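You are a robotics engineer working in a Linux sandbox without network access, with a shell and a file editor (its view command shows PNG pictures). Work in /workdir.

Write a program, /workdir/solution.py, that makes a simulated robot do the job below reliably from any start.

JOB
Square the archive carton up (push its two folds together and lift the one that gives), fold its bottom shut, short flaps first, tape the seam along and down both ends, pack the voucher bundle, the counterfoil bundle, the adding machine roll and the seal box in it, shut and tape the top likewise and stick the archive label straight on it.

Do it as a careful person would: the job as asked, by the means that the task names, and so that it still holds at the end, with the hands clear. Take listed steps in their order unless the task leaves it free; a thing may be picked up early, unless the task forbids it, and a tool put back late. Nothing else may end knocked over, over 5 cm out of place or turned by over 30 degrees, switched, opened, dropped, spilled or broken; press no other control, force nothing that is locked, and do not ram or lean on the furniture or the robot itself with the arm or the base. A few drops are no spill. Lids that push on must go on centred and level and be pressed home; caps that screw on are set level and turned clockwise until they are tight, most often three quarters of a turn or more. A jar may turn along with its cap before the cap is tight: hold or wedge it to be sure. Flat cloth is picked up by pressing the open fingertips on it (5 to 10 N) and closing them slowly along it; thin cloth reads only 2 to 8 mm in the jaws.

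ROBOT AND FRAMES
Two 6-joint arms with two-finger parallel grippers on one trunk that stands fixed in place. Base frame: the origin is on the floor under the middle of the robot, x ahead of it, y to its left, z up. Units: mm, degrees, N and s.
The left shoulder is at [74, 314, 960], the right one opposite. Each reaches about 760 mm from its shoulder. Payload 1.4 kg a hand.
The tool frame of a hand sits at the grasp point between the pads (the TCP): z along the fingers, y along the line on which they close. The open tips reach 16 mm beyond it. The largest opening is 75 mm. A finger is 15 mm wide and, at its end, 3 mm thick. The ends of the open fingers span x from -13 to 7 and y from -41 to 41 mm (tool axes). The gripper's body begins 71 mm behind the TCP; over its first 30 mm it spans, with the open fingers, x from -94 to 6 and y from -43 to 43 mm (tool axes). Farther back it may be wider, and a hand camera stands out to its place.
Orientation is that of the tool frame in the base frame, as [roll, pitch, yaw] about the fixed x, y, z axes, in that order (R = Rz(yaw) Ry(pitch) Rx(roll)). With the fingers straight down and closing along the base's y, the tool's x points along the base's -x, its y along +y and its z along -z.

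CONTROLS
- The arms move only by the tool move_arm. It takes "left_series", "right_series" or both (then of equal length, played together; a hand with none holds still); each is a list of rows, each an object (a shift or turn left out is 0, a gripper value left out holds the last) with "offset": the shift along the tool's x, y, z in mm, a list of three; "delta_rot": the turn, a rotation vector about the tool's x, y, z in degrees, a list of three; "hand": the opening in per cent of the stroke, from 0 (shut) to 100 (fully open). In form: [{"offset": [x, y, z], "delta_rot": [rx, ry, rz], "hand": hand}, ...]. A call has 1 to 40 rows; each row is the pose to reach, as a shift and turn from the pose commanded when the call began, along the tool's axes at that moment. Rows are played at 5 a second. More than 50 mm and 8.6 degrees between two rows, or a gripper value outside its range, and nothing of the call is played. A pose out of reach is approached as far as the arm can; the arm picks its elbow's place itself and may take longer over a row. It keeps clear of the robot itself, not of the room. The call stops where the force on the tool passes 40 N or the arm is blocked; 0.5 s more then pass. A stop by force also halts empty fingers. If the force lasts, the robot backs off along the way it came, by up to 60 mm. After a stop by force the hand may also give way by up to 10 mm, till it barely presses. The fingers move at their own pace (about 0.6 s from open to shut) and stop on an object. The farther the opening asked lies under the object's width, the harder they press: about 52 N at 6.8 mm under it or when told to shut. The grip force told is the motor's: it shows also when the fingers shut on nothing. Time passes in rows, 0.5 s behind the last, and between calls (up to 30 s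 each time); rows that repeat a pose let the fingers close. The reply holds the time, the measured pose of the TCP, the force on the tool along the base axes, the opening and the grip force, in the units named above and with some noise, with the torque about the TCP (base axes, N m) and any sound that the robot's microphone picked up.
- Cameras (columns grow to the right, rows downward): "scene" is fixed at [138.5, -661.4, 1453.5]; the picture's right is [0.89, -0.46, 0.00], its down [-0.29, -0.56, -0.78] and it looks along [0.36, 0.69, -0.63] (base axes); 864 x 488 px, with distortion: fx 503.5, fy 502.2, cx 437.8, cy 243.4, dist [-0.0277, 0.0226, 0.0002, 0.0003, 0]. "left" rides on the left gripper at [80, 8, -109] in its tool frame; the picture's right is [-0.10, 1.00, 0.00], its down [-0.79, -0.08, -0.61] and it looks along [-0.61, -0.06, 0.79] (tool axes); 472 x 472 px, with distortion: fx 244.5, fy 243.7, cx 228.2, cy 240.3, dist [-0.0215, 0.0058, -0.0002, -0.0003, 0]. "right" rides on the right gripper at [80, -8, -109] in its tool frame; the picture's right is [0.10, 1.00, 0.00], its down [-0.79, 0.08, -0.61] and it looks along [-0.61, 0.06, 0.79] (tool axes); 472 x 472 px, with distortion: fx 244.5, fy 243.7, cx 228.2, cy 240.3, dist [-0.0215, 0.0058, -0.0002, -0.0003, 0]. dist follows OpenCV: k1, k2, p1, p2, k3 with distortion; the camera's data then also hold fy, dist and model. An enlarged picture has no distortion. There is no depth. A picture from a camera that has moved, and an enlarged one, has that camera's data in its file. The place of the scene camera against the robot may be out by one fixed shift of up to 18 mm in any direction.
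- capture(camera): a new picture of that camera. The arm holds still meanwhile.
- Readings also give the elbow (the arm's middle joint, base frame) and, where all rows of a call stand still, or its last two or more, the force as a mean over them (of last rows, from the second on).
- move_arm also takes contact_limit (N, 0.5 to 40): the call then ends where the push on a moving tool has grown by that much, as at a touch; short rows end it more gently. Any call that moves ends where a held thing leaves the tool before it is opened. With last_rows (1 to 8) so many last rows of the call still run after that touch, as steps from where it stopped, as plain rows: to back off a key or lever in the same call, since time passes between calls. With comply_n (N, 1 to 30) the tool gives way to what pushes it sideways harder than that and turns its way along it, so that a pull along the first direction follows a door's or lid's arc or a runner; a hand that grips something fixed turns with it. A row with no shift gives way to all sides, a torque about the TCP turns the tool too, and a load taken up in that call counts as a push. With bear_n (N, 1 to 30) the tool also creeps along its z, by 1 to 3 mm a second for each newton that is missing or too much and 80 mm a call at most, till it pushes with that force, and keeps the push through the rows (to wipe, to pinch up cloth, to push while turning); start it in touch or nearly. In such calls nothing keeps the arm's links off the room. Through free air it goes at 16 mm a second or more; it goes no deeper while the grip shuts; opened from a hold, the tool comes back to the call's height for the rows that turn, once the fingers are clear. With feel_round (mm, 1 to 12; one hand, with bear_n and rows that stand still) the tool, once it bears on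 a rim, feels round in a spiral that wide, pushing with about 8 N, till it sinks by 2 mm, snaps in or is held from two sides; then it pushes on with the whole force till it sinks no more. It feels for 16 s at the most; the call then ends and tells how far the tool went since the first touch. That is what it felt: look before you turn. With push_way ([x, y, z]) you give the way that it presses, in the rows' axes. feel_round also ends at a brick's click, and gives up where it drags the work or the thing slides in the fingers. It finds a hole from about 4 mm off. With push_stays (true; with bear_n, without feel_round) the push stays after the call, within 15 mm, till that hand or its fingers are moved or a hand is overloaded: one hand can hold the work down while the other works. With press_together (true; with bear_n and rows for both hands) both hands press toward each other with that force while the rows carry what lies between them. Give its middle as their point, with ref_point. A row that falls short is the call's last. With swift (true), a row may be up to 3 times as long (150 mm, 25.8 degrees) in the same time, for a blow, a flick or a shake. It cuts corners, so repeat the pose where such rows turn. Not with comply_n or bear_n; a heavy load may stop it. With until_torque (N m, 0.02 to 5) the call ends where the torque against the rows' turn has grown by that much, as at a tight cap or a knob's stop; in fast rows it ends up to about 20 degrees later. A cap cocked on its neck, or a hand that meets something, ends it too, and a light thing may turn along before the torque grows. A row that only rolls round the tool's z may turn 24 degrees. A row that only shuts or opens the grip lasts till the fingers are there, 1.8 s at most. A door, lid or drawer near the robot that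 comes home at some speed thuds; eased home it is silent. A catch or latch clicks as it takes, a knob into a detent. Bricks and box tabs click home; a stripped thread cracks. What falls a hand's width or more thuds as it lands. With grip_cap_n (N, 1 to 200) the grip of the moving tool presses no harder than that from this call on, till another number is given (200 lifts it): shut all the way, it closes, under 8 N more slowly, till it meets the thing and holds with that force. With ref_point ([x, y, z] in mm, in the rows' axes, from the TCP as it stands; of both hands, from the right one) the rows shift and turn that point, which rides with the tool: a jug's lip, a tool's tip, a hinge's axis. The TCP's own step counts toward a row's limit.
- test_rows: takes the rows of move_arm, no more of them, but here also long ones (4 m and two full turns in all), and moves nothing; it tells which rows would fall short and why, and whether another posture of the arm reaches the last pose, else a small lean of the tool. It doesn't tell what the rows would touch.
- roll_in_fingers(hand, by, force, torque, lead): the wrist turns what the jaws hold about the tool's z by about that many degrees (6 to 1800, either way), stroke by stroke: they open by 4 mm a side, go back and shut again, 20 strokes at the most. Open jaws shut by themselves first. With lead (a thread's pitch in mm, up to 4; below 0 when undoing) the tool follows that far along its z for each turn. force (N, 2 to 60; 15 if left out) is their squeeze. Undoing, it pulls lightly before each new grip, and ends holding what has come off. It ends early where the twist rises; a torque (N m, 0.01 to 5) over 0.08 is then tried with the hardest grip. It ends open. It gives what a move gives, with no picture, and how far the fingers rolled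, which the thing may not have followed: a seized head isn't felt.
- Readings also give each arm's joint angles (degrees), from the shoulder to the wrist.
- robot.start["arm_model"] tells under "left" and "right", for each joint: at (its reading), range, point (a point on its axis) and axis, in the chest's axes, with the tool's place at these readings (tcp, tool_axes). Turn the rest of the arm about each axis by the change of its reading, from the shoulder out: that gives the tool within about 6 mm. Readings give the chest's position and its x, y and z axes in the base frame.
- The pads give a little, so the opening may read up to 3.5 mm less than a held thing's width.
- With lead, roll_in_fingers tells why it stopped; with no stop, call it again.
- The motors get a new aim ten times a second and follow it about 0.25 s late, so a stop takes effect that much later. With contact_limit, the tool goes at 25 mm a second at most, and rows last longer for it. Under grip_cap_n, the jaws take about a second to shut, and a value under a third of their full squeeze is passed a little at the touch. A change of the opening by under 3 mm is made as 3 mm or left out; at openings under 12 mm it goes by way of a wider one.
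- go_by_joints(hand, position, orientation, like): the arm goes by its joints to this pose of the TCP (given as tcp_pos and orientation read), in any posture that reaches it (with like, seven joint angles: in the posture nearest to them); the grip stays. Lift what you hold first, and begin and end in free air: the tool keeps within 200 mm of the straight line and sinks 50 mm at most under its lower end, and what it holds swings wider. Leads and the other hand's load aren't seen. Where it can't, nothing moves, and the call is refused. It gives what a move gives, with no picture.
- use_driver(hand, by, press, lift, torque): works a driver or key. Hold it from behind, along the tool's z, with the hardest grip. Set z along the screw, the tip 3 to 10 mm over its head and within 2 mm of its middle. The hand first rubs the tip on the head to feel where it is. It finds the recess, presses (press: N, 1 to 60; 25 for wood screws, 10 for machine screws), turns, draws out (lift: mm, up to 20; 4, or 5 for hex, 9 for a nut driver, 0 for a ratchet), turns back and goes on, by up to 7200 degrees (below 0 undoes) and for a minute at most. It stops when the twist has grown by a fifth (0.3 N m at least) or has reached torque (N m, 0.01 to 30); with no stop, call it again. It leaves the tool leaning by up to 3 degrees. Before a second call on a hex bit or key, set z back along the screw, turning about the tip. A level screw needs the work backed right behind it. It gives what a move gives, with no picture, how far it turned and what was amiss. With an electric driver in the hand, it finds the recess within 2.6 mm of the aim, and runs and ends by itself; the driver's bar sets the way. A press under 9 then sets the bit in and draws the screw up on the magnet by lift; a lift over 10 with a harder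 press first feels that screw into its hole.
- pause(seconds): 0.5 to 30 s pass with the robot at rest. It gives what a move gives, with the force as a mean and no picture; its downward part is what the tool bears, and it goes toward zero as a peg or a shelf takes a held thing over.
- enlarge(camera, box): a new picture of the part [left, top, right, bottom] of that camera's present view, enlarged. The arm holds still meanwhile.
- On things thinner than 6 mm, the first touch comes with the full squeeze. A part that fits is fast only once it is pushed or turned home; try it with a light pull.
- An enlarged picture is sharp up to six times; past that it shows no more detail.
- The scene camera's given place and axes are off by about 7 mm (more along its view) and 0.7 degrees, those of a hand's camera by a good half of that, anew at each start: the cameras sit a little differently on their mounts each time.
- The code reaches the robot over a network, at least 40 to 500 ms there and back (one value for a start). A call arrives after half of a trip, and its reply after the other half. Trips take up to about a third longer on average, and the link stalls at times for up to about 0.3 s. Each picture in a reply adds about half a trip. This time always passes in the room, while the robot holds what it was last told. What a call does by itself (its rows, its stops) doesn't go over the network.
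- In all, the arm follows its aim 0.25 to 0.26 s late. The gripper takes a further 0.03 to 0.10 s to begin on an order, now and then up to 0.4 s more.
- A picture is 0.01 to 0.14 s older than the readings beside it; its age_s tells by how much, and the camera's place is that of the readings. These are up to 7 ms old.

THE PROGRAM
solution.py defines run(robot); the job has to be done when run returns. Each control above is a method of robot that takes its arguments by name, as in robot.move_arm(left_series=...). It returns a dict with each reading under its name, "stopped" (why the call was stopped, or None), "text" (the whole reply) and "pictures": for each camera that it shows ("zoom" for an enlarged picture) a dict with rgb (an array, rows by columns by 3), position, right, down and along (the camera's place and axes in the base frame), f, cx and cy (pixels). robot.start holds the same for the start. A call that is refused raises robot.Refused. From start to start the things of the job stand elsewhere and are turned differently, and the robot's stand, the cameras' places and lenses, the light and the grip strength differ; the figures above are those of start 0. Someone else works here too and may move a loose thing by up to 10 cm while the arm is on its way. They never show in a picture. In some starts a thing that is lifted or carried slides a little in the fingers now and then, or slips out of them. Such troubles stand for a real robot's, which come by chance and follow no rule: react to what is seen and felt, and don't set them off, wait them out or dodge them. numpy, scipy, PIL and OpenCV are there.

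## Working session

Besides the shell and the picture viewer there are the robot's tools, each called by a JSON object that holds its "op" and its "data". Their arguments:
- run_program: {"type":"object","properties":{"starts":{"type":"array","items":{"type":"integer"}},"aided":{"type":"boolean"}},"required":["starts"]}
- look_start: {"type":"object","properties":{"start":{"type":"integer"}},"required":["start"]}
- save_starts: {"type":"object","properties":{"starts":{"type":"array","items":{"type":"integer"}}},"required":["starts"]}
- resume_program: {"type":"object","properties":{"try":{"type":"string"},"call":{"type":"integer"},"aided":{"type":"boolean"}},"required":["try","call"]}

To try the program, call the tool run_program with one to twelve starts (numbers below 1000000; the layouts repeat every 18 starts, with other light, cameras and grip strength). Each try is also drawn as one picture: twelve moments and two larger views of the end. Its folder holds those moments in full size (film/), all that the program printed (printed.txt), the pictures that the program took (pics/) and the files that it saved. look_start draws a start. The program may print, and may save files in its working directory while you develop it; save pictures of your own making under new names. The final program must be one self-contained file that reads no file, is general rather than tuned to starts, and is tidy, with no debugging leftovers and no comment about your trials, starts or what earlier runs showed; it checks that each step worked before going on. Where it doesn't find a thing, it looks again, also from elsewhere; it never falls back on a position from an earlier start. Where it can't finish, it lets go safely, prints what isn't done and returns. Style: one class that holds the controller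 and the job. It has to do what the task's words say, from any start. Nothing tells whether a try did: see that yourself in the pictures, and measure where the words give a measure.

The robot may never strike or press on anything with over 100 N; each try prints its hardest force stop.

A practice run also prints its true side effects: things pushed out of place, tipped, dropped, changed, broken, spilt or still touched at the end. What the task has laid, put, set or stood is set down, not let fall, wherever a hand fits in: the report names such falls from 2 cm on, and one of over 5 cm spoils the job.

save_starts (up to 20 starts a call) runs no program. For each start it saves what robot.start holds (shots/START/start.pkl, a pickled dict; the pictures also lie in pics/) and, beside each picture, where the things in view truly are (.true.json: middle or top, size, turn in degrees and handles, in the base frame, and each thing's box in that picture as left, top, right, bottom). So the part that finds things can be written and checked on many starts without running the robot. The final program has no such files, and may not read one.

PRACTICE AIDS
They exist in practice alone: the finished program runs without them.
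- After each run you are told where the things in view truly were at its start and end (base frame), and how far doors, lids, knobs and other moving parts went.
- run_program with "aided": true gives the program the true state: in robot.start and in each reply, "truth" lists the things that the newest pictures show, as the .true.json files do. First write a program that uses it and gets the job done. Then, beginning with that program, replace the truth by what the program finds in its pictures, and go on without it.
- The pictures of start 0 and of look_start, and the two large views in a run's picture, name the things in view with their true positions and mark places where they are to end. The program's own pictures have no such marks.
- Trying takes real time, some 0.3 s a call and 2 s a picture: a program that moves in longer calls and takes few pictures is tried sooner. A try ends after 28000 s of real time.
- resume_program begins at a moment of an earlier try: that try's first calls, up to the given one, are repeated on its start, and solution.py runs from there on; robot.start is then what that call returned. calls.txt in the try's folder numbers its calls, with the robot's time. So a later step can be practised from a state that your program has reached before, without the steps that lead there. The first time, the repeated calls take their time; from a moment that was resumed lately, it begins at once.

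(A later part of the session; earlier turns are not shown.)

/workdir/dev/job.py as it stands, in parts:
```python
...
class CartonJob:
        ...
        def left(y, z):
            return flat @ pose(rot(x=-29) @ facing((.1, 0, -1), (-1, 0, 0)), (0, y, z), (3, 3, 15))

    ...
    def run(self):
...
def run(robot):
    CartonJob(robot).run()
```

View /workdir/sheet.png

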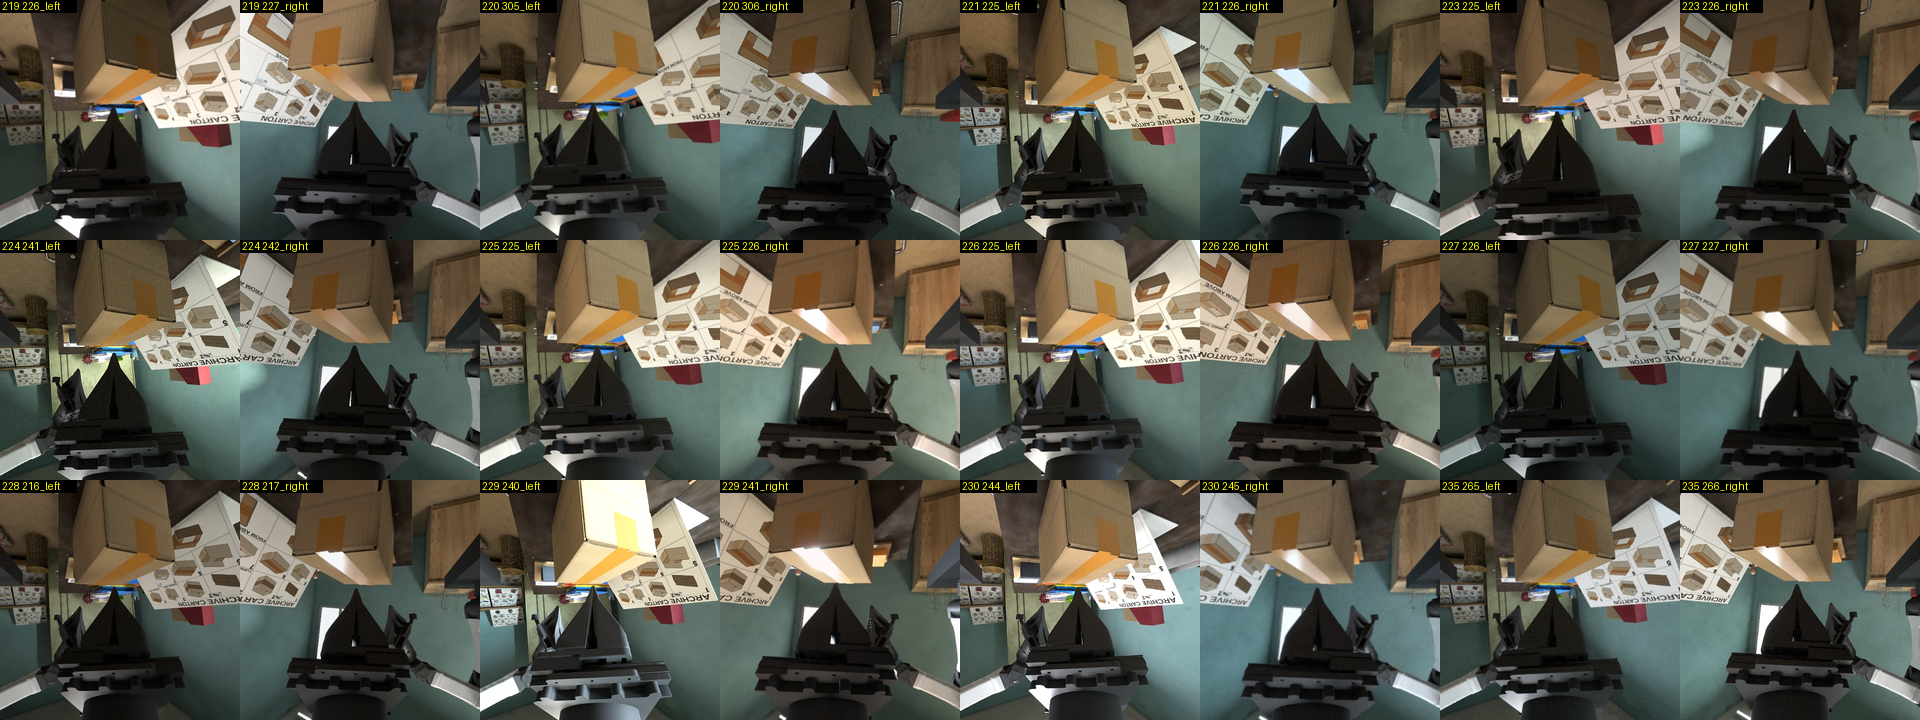

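View /workdir/sheet2.png

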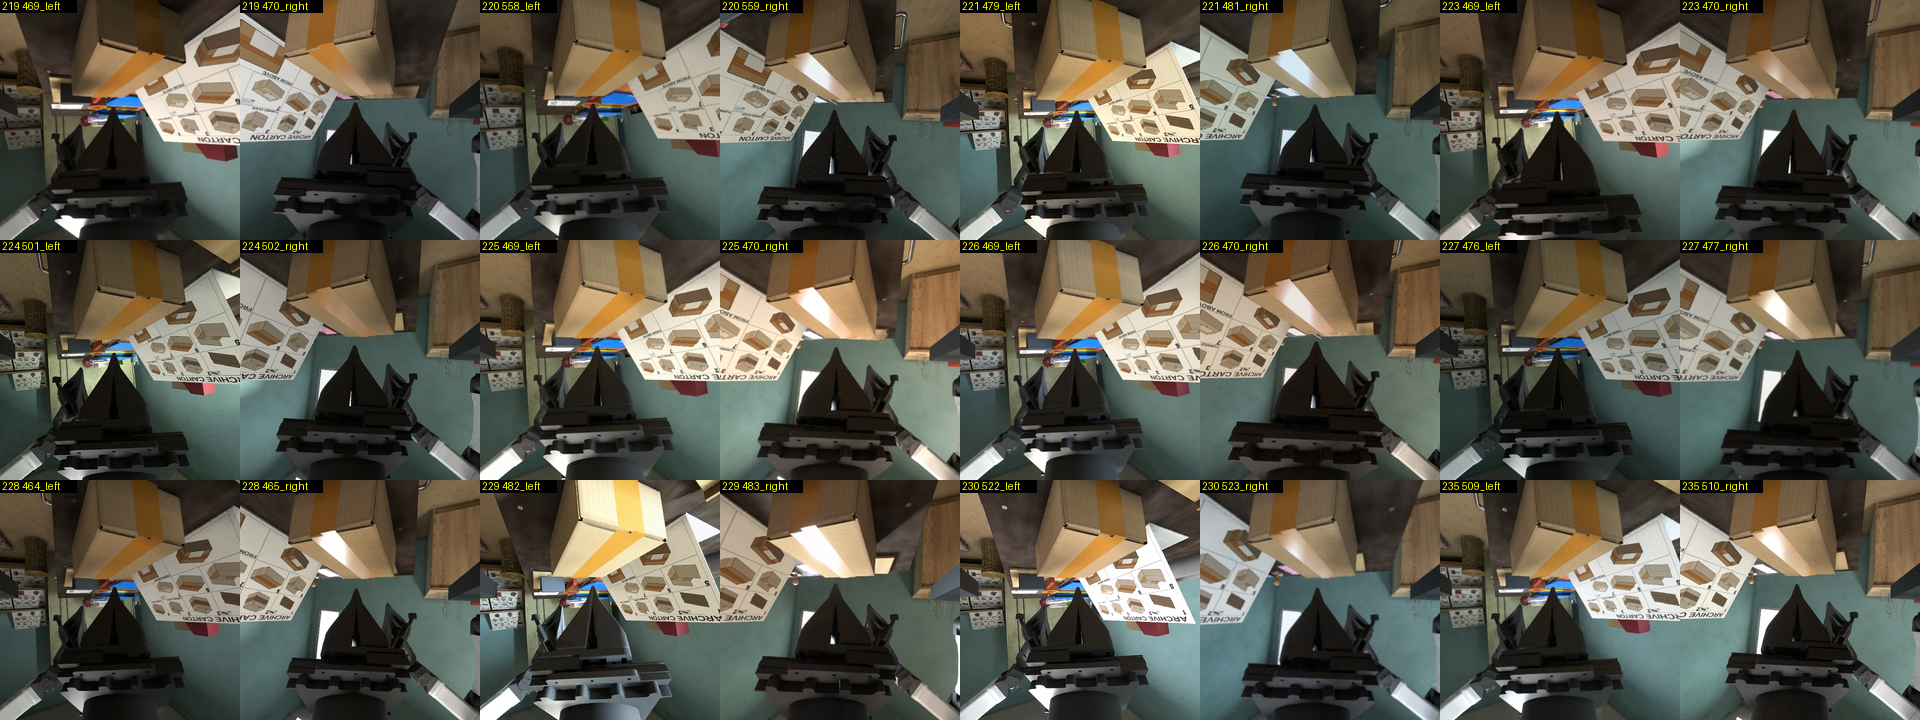

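```bash
cd /workdir && cmp solution.py final_121.py && echo same && ls -d runs/121_start* && d=$(ls -d runs/121_start* | head -1) && ls $d && ls $d/pics | tail -15 && ls $d/film && cat dev/vsheet.py && files=$(for d in runs/121_start*; do ls $d/pics/*_zoom.png | tail -1; done) && echo $files && python dev/vsheet.py 4 480 $files && ls -la sheet.png
```

```text
same
runs/121_start219
runs/121_start220
runs/121_start221
runs/121_start223
runs/121_start224
runs/121_start225
runs/121_start226
runs/121_start227
runs/121_start228
runs/121_start229
runs/121_start230
runs/121_start235
calls.txt
film
film.png
pics
printed.txt
solution.py
470_right.png
471_zoom.json
471_zoom.png
473_right.json
473_right.png
474_zoom.json
474_zoom.png
483_left.json
483_left.png
504_left.json
504_left.png
505_right.json
505_right.png
506_zoom.json
506_zoom.png
00_0s.png
01_28s.png
02_81s.png
03_116s.png
04_154s.png
05_200s.png
06_259s.png
07_321s.png
08_403s.png
09_561s.png
10_693s.png
11_814s.png
import sys,os
from PIL import Image, ImageDraw
cols,w=int(sys.argv[1]),int(sys.argv[2]); files=sys.argv[3:]
ims=[Image.open(f).convert('RGB') for f in files]
ims=[im.resize((w,int(im.height*w/im.width)),Image.LANCZOS) for im in ims]
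rows=[ims[i:i+cols] for i in range(0,len(ims),cols)]
H=sum(max(i.height for i in r) for r in rows); W=Image.new('RGB',(cols*w,H)); y=0;k=0
for r in rows:
    for j,im in enumerate(r):
        d=ImageDraw.Draw(im); t=files[k].split('start')[1][:3]+' '+os.path.basename(files[k])[:-4]; d.rectangle([0,0,6*len(t)+4,12],fill='black'); d.text((2,0),t,fill='yellow'); W.paste(im,(j*w,y)); k+=1
    y+=max(i.height for i in r)
W.save('/workdir/sheet.png')
runs/121_start219/pics/506_zoom.png runs/121_start220/pics/595_zoom.png runs/121_start221/pics/517_zoom.png runs/121_start223/pics/506_zoom.png runs/121_start224/pics/539_zoom.png runs/121_start225/pics/506_zoom.png runs/121_start226/pics/506_zoom.png runs/121_start227/pics/514_zoom.png runs/121_start228/pics/501_zoom.png runs/121_start229/pics/520_zoom.png runs/121_start230/pics/560_zoom.png runs/121_start235/pics/546_zoom.png
-rw-r--r-- 1 agent agent 2390195 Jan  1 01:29 sheet.png
```

View /workdir/sheet.png

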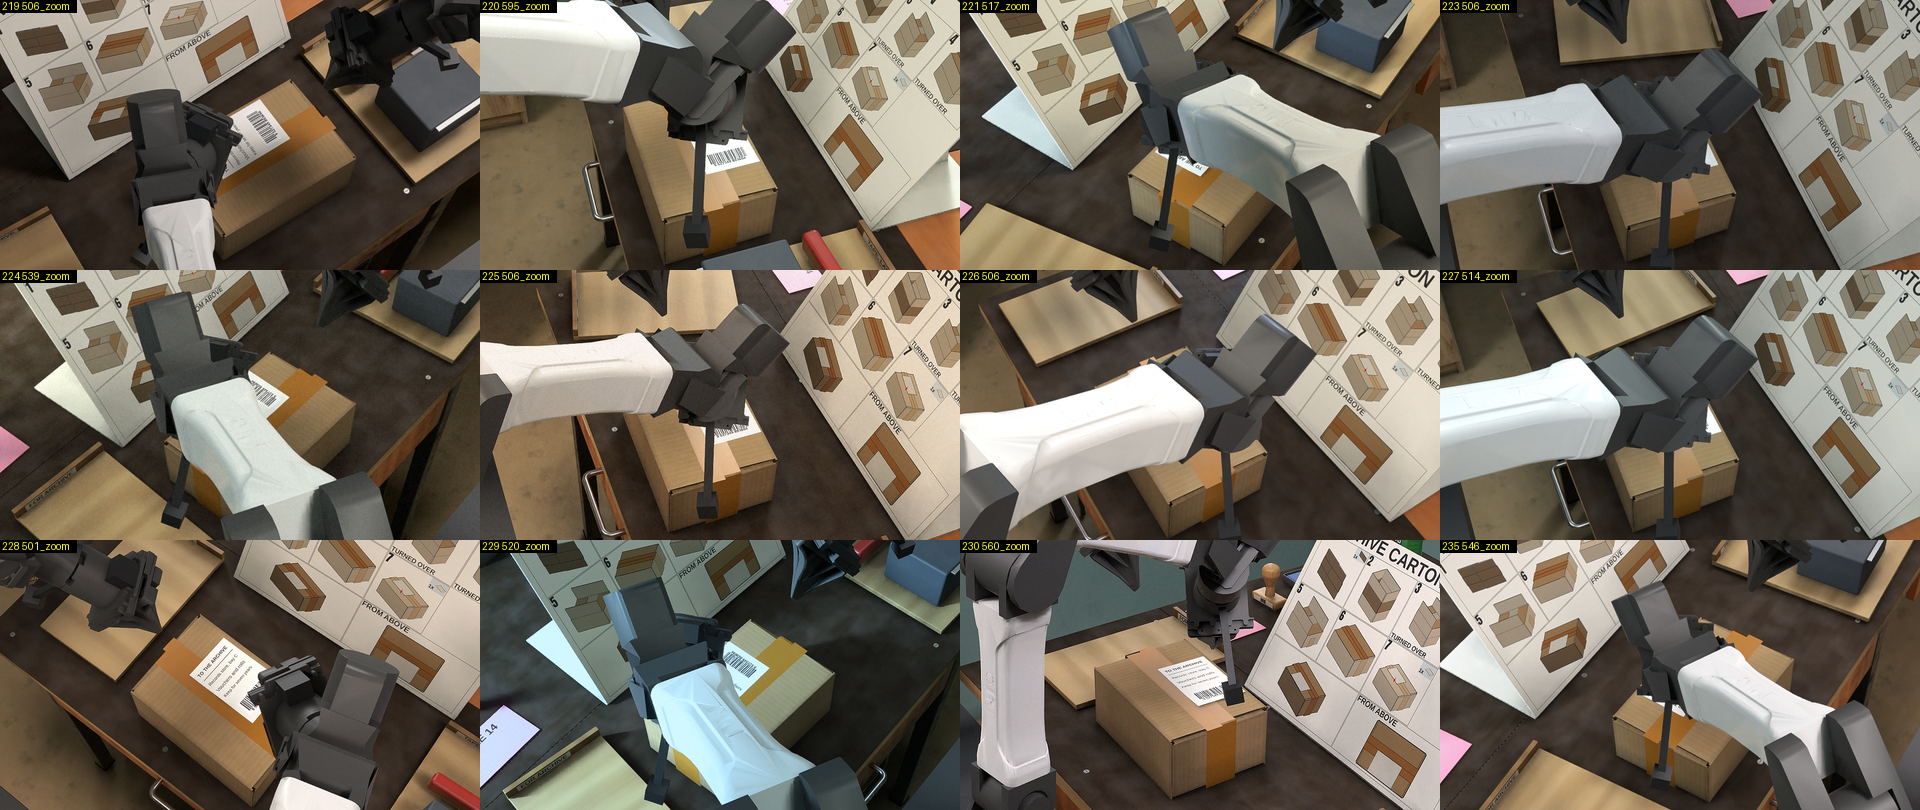

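```bash
cd /workdir && cat runs/121_start230/printed.txt; echo ------; cat runs/121_start220/printed.txt; echo -----; cat runs/121_start224/printed.txt; echo ----; grep -n -i "left the\|slip\|thud\|fell" runs/121_start*/calls.txt | cut -c1-260 | head -20; echo; grep -n "def " solution.py | cut -c1-110 | tail -70
```

```text
Trouble: stopped in row 4 (right hand): the held thing left the tool; the commanded pose is now the measured one
Trouble: stopped in row 4 (left hand): the held thing left the tool; the commanded pose is now the measured one
Trouble: the fingers landed on the voucher bundle
Trouble: the voucher bundle is not in the fingers
------
Trouble: stopped in row 1 (right hand): the held thing left the tool; the commanded pose is now the measured one
Trouble: the fingers missed the gun
Trouble: the fingers landed on the gun
-----
Trouble: the fingers missed the adding machine roll
Trouble: the adding machine roll is not in the fingers
----

1044:    def lift_off(self, hand, height):
1048:    def slide_flat(self):
1065:    def push_folds(self):
1073:        def left(y, z):
1076:        def right(y, z, roll=0., lean=2., outward=.15, height=12.):
1080:        def arc(angle):
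1105:    def square_up(self):
1109:    def upend(self, height):
1113:        def way(hand, side, slant):
1114:            def pinch(place, tilt, yaw=0.):
1118:            def arc(tilt, up):
1142:    def stand_tube(self):
1145:    def measure_skew(self):
1154:    def bend_back(self, skew, carton):
1159:        def way(hand, lean):
1180:    def find_tube(self, top):
1185:    def straighten(self):
1195:    def tumble(self):
1199:        def clamp(hand, x, z, turn, out=0.):
1214:    def turn_over(self):
1218:    def twist(self, turn):
1227:        def swung(part):
1230:        def finger(hand, part, out, up=0):
1237:        def squeeze(part):
1247:    def swivel(self, yaw, within=6):
1258:    def on_short_flap(self, hand, angle, tilt):
1268:    def fold_short_flaps(self, over):
1270:        def on(hand, angle):
1273:        def fold(hands, angles, **options):
1278:        def away(hand, angle, y, z):
1288:    def on_long_flap(self, hand, angle):
1300:    def plough(self, hands, angles):
1314:    def fold_long_flaps(self):
1321:    def fold_end(self, fold_short, bottom):
1331:    def fold_bottom(self):
1332:        def fold_short():
1343:    def fold_top(self):
1345:        def fold_short():
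1353:    def hover(self, name, hand, turn, grasp, opening, height=65):
1367:    def grasp(self, name, hand, tool, widths, cap=200):
1379:    def put_back(self, hand):
1397:    def slide(self, name, hand, point, shift, force):
1408:    def take_good(self, name):
1416:        def grasp(p):
1440:    def stow(self, name, doubt):
1445:        def inside(up):
1463:    def pack_good(self, name):
1471:    def pack(self):
1477:    def gun_in_hand(self, before):
1486:        def errors(x):
1496:    def take_gun(self):
1519:    def lay_tape(self, across):
1524:        def gun(y, z, lean):
1527:        def roll(y, z, lean, push=(0, 0), on=None, firm=True):
1533:        def straddle(z):
1536:        def aside(z):
1583:    def tape_marks(self):
1587:        def mark(shot, spot, normal):
1600:    def tape(self, bottom):
1602:        def covered(marks):
1620:    def tape_bottom(self):
1623:    def tape_top(self):
1626:    def laying(self, y, z):
1631:    def take_label(self, depth):
1633:        def pinch(p, swing):
1658:    def stick_label(self):
1662:        def dab(*places):
1688:    def steps(self):
1695:    def run(self):
1709:def run(robot):
```

```bash
cd /workdir && python dev/vsheet.py 4 490 $(for d in runs/121_start*; do ls $d/film/11_*; done) && cp sheet.png sheet_end.png; sed -n 1331,1352p solution.py; sed -n 1440,1476p solution.py; ls runs/121_start219/pics/*.png | xargs -n1 basename | tr '\n' ' '; echo; sed -n 1,5p runs/121_start219/calls.txt | cut -c1-200
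```

```text
    def fold_bottom(self):
        def fold_short():
            for _ in range(3):
                self.fold_short_flaps(HANDS)
                if self.find_tube(HALF_FOLDED):
                    return
                self.straighten()
            raise RuntimeError('the short flaps do not fold')

        self.straighten()
        self.fold_end(fold_short, OPEN)

    def fold_top(self):
        """The goods leave room to bend only the right short flap over, so the far long flap traps the left one."""
        def fold_short():
            self.fold_short_flaps(['right'])
            self.press({'left': self.arms['left'].push + (2.5, 0, 0)})
            self.plough(['right'], (0, 15, 32, 50))
            self.move([shifted(self.goal('left'), 0, y, z) for y, z in ((5, 15), (30, 70))], push=FREE)

        self.fold_end(fold_short, TAPED)

    def stow(self, name, doubt):
        """Set the good that the left hand holds down in the carton, which has moved if it is seen off by over doubt."""
        (_, width, height), (x, y, floor, lean), carton = GOODS[name][0], BERTHS[name], self.places['carton']
        low = floor + height + 4 + width / 2 * sin(abs(lean)) + DESK - UPRIGHT

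        def inside(up):
            return carton @ pose(rot(y=-lean) @ rot(z=90) @ np.diag([1., -1, -1]),
                                 (x - min(up, 80) * sin(lean) / cos(lean), y, low + up))

        self.find('carton', [(self.shapes['carton'], carton)], ['right'])
        if (apart(carton, self.places['carton']) > doubt).any():
            carton = self.places['carton']
        self.places['carton'] = carton
        self.travel(inside(190 - floor))
        for way in ((160 - floor,), (110, 70, 40, 14), (0,)):
            self.firm('left')
            self.move([inside(up) for up in way], speed=100 if way[-1] else 35)
            if self.held_up('left') > 15:
                raise RuntimeError(f'the {name} does not go down')
        self.grip('left', self.arms['left'].opening + 9)
        self.release('left')
        self.move([inside(up) for up in (25, 70, 110, 160 - floor)], speed=150)

    def pack_good(self, name):
        if self.arms['left'].load.name:
            self.stow(name, (0, 0))
        elif not (abs(apply(inverse(self.places['carton']), self.places[name][:3, 3]))[:2] < (70, 105)).all():
            self.take_good(name)
            self.stow(name, (24, 7))
        self.find_carton()

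    def pack(self):
        for name in GOODS:
            self.persist(self.pack_good, name)

    # ------------------------------------------------------------------ taping and labelling

000_left.png 000_right.png 000_scene.png 005_left.png 006_right.png 009_left.png 010_right.png 012_left.png 013_right.png 016_left.png 017_right.png 018_zoom.png 019_zoom.png 022_left.png 023_right.png 026_left.png 027_right.png 028_zoom.png 029_zoom.png 031_left.png 032_right.png 035_left.png 036_right.png 039_left.png 040_right.png 041_zoom.png 054_left.png 055_right.png 056_zoom.png 085_left.png 086_right.png 087_zoom.png 099_left.png 100_right.png 101_zoom.png 115_left.png 116_right.png 117_zoom.png 131_left.png 132_right.png 133_zoom.png 142_left.png 143_right.png 144_zoom.png 147_right.png 148_zoom.png 155_right.png 162_right.png 215_left.png 216_right.png 217_zoom.png 226_left.png 227_right.png 228_zoom.png 237_left.png 238_right.png 239_zoom.png 249_left.png 250_right.png 251_zoom.png 253_left.png 254_zoom.png 264_right.png 265_zoom.png 273_left.png 274_right.png 275_zoom.png 278_left.png 279_zoom.png 288_right.png 289_zoom.png 298_left.png 299_right.png 300_zoom.png 302_left.png 303_zoom.png 313_right.png 314_zoom.png 322_left.png 323_right.png 324_zoom.png 326_left.png 327_zoom.png 337_right.png 338_zoom.png 346_left.png 347_right.png 348_zoom.png 379_left.png 380_right.png 381_zoom.png 390_left.png 391_right.png 392_zoom.png 394_right.png 395_zoom.png 402_right.png 408_right.png 459_left.png 460_right.png 461_zoom.png 469_left.png 470_right.png 471_zoom.png 473_right.png 474_zoom.png 483_left.png 504_left.png 505_right.png 506_zoom.png 
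1 3.4 s move_arm
2 4.3 s go_by_joints
3 5.1 s go_by_joints
4 5.2 s capture
5 5.4 s capture
```

View /workdir/sheet_end.png

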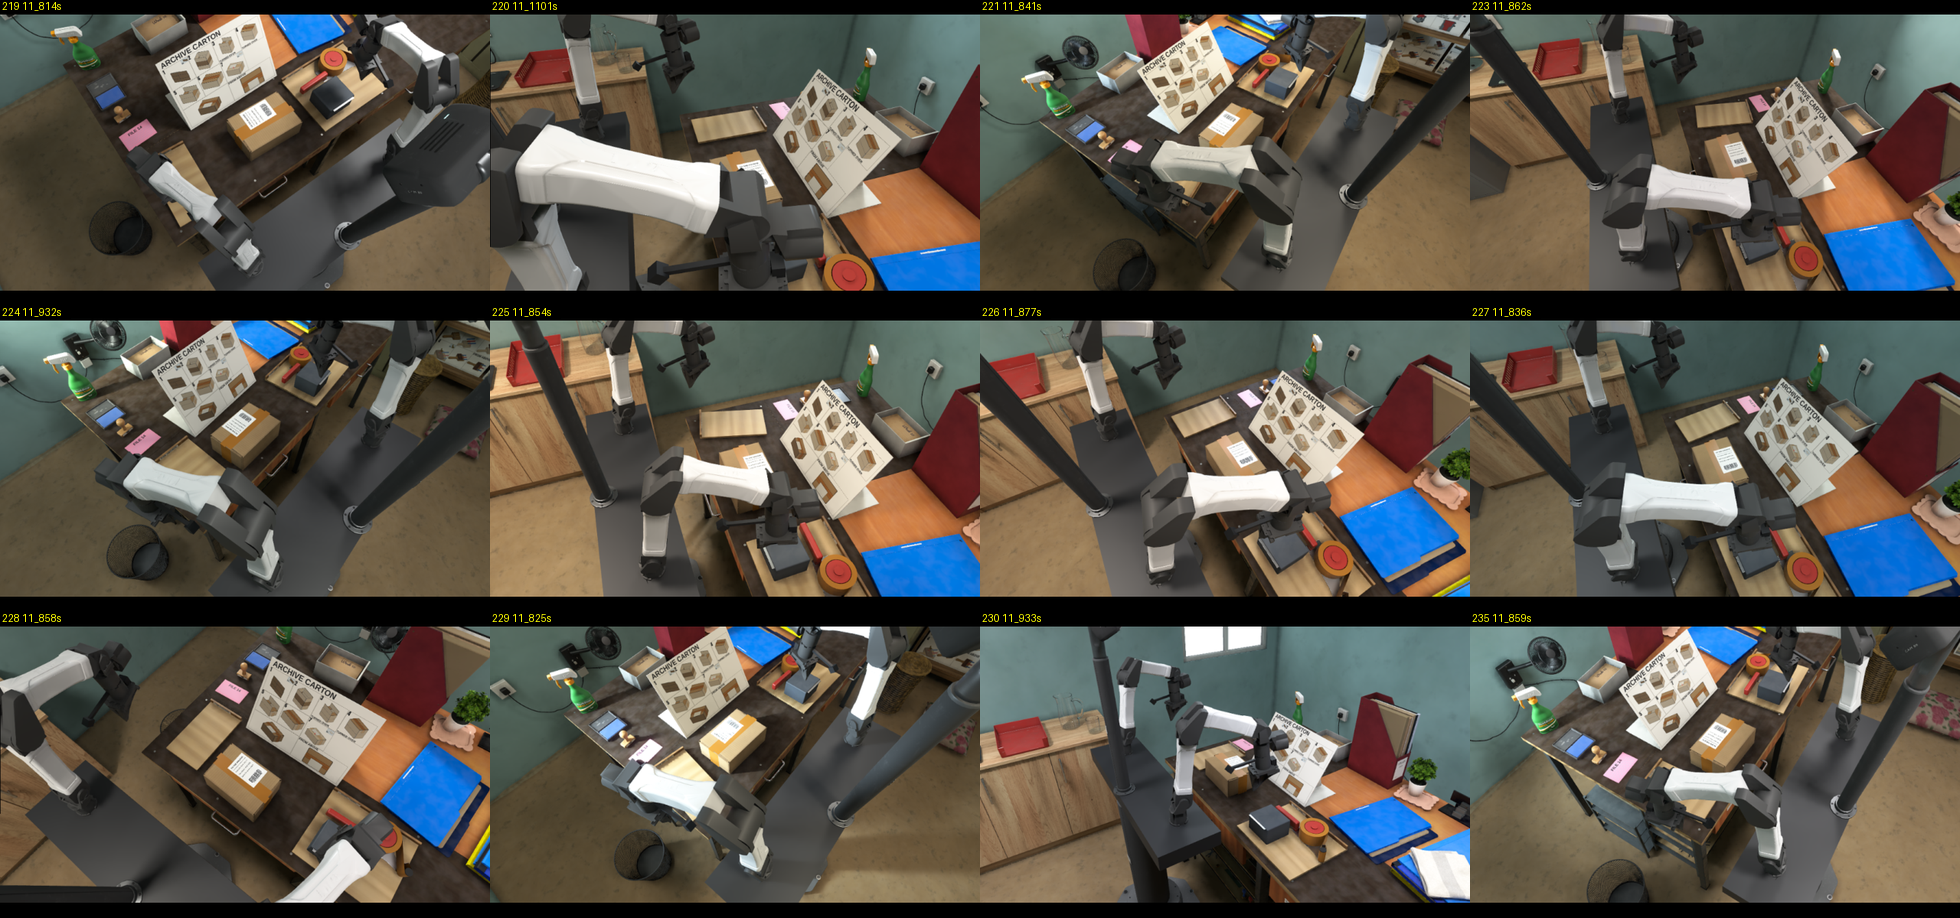

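```bash
cd /workdir && python - <<'E'
import glob,os,subprocess
out=[]
for d in sorted(glob.glob('runs/121_start*')):
    z=sorted(glob.glob(d+'/pics/*_zoom.png'))
    n=[int(os.path.basename(f)[:3]) for f in z]
    print(d,n[-12:])
    k=n[-8]
    out.append(f'{d}/pics/{k-1:03d}_right.png')
print(out)
subprocess.run(['python','dev/vsheet.py','4','472']+out)
E
cp sheet.png sheet_pack.png
```

```text
runs/121_start219 [314, 324, 327, 338, 348, 381, 392, 395, 461, 471, 474, 506]
runs/121_start220 [403, 414, 417, 427, 438, 470, 481, 484, 549, 560, 563, 595]
runs/121_start221 [324, 335, 338, 349, 359, 392, 402, 405, 471, 482, 485, 517]
runs/121_start223 [313, 324, 327, 337, 348, 381, 391, 394, 460, 471, 474, 506]
runs/121_start224 [347, 357, 360, 371, 381, 414, 424, 428, 493, 503, 507, 539]
runs/121_start225 [313, 324, 327, 337, 348, 381, 391, 394, 460, 471, 474, 506]
runs/121_start226 [313, 324, 327, 337, 348, 381, 391, 394, 460, 471, 474, 506]
runs/121_start227 [321, 332, 335, 345, 356, 389, 399, 402, 468, 478, 482, 514]
runs/121_start228 [308, 319, 322, 332, 343, 376, 386, 389, 455, 466, 469, 501]
runs/121_start229 [327, 338, 341, 352, 362, 395, 405, 408, 474, 484, 487, 520]
runs/121_start230 [368, 378, 381, 392, 402, 435, 445, 448, 514, 524, 527, 560]
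runs/121_start235 [354, 364, 368, 378, 389, 421, 432, 435, 500, 511, 514, 546]
['runs/121_start219/pics/347_right.png', 'runs/121_start220/pics/437_right.png', 'runs/121_start221/pics/358_right.png', 'runs/121_start223/pics/347_right.png', 'runs/121_start224/pics/380_right.png', 'runs/121_start225/pics/347_right.png', 'runs/121_start226/pics/347_right.png', 'runs/121_start227/pics/355_right.png', 'runs/121_start228/pics/342_right.png', 'runs/121_start229/pics/361_right.png', 'runs/121_start230/pics/401_right.png', 'runs/121_start235/pics/388_right.png']
```

View /workdir/sheet_pack.png

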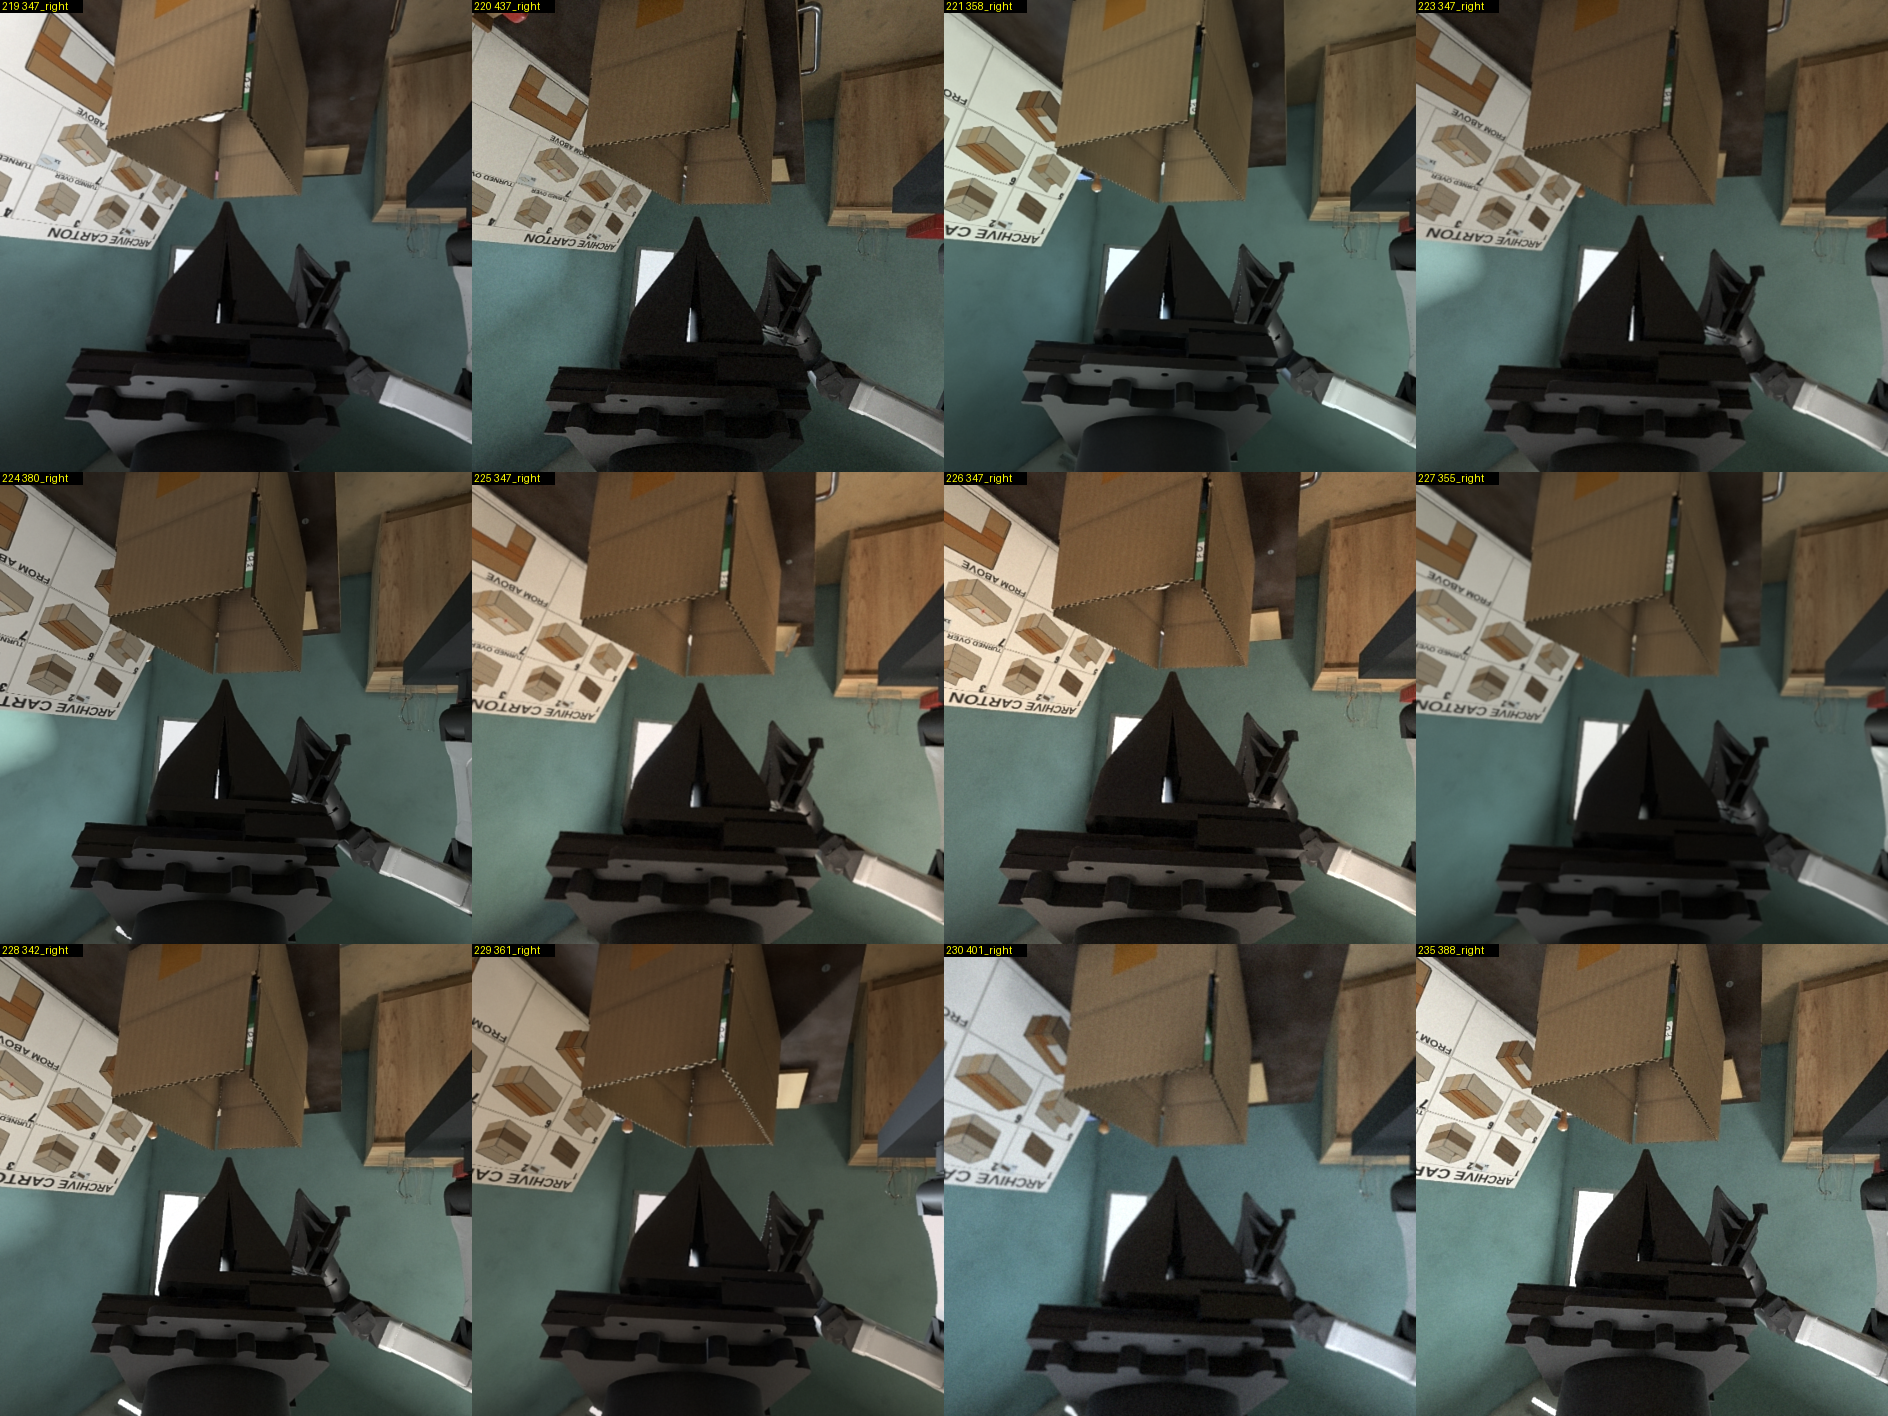

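```bash
cd /workdir && python - <<'E'
import glob,os,subprocess
out=[];left=[]
for d in sorted(glob.glob('runs/121_start*')):
    z=sorted(glob.glob(d+'/pics/*_zoom.png'))
    out.append(z[-8]); k=int(os.path.basename(z[-8])[:3]); left.append(f'{d}/pics/{k-2:03d}_left.png')
subprocess.run(['python','dev/vsheet.py','4','480']+out); os.rename('sheet.png','sheet_pack_zoom.png')
subprocess.run(['python','dev/vsheet.py','4','400']+left); os.rename('sheet.png','sheet_pack_left.png')
E
```

```text
(no output)
```

View /workdir/sheet_pack_zoom.png

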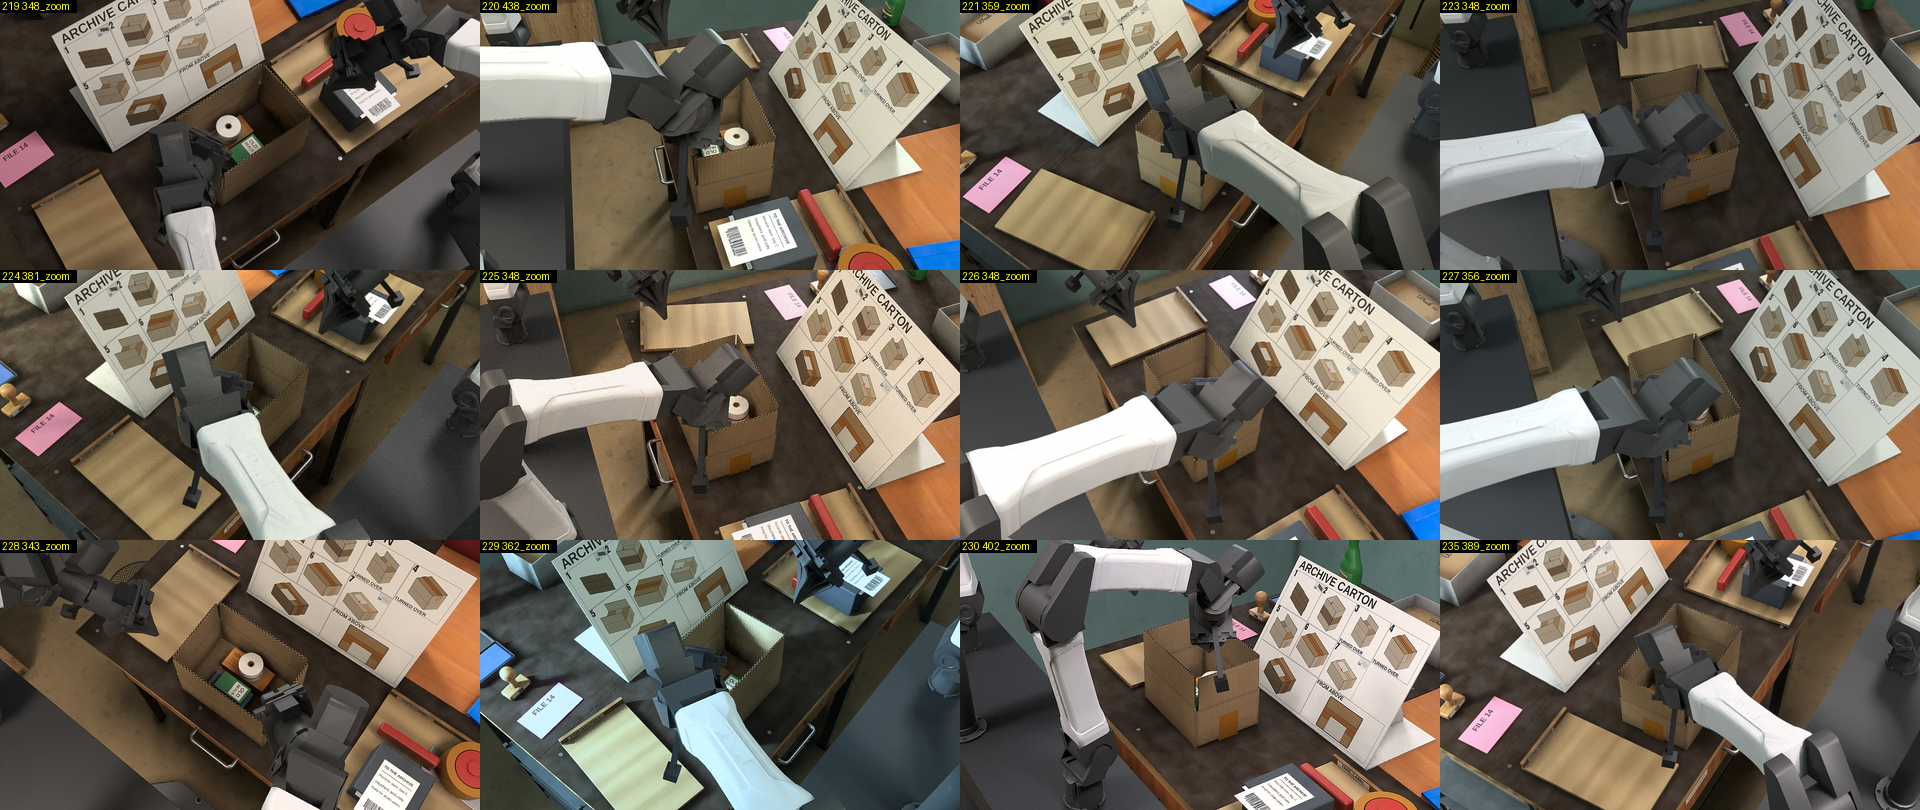

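View /workdir/sheet_pack_left.png

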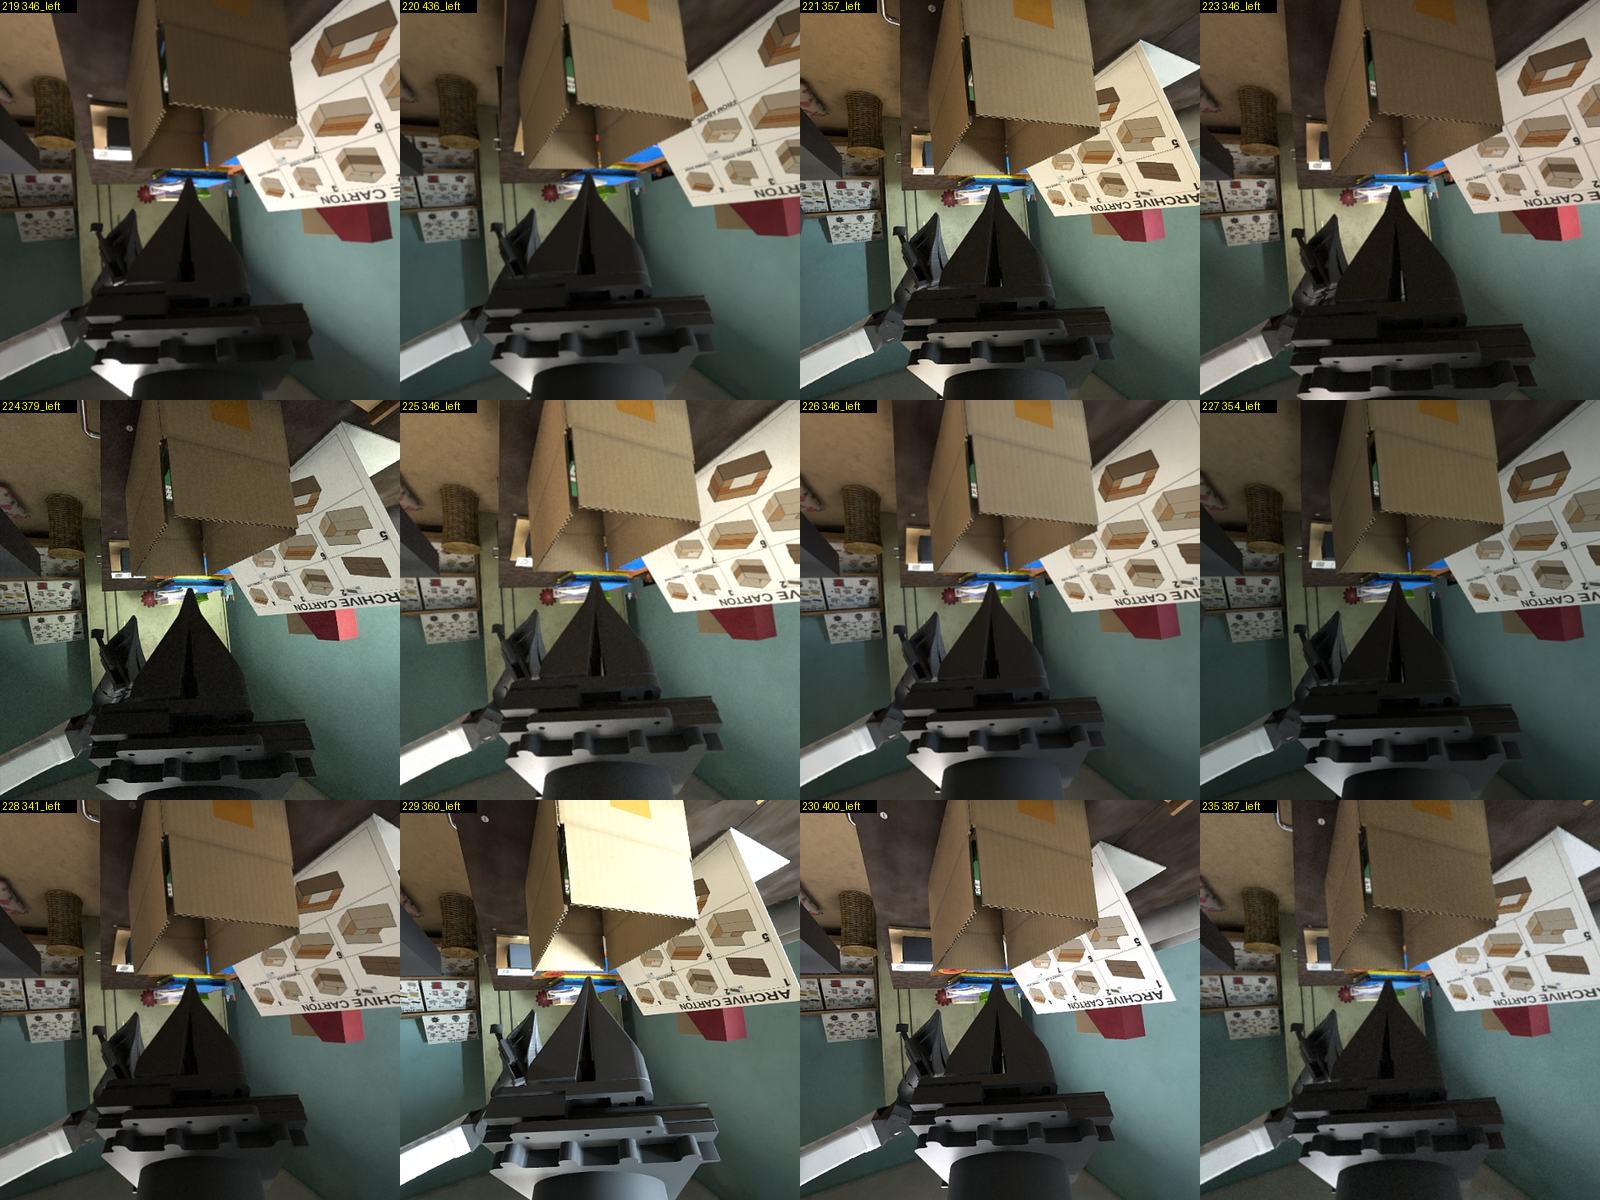

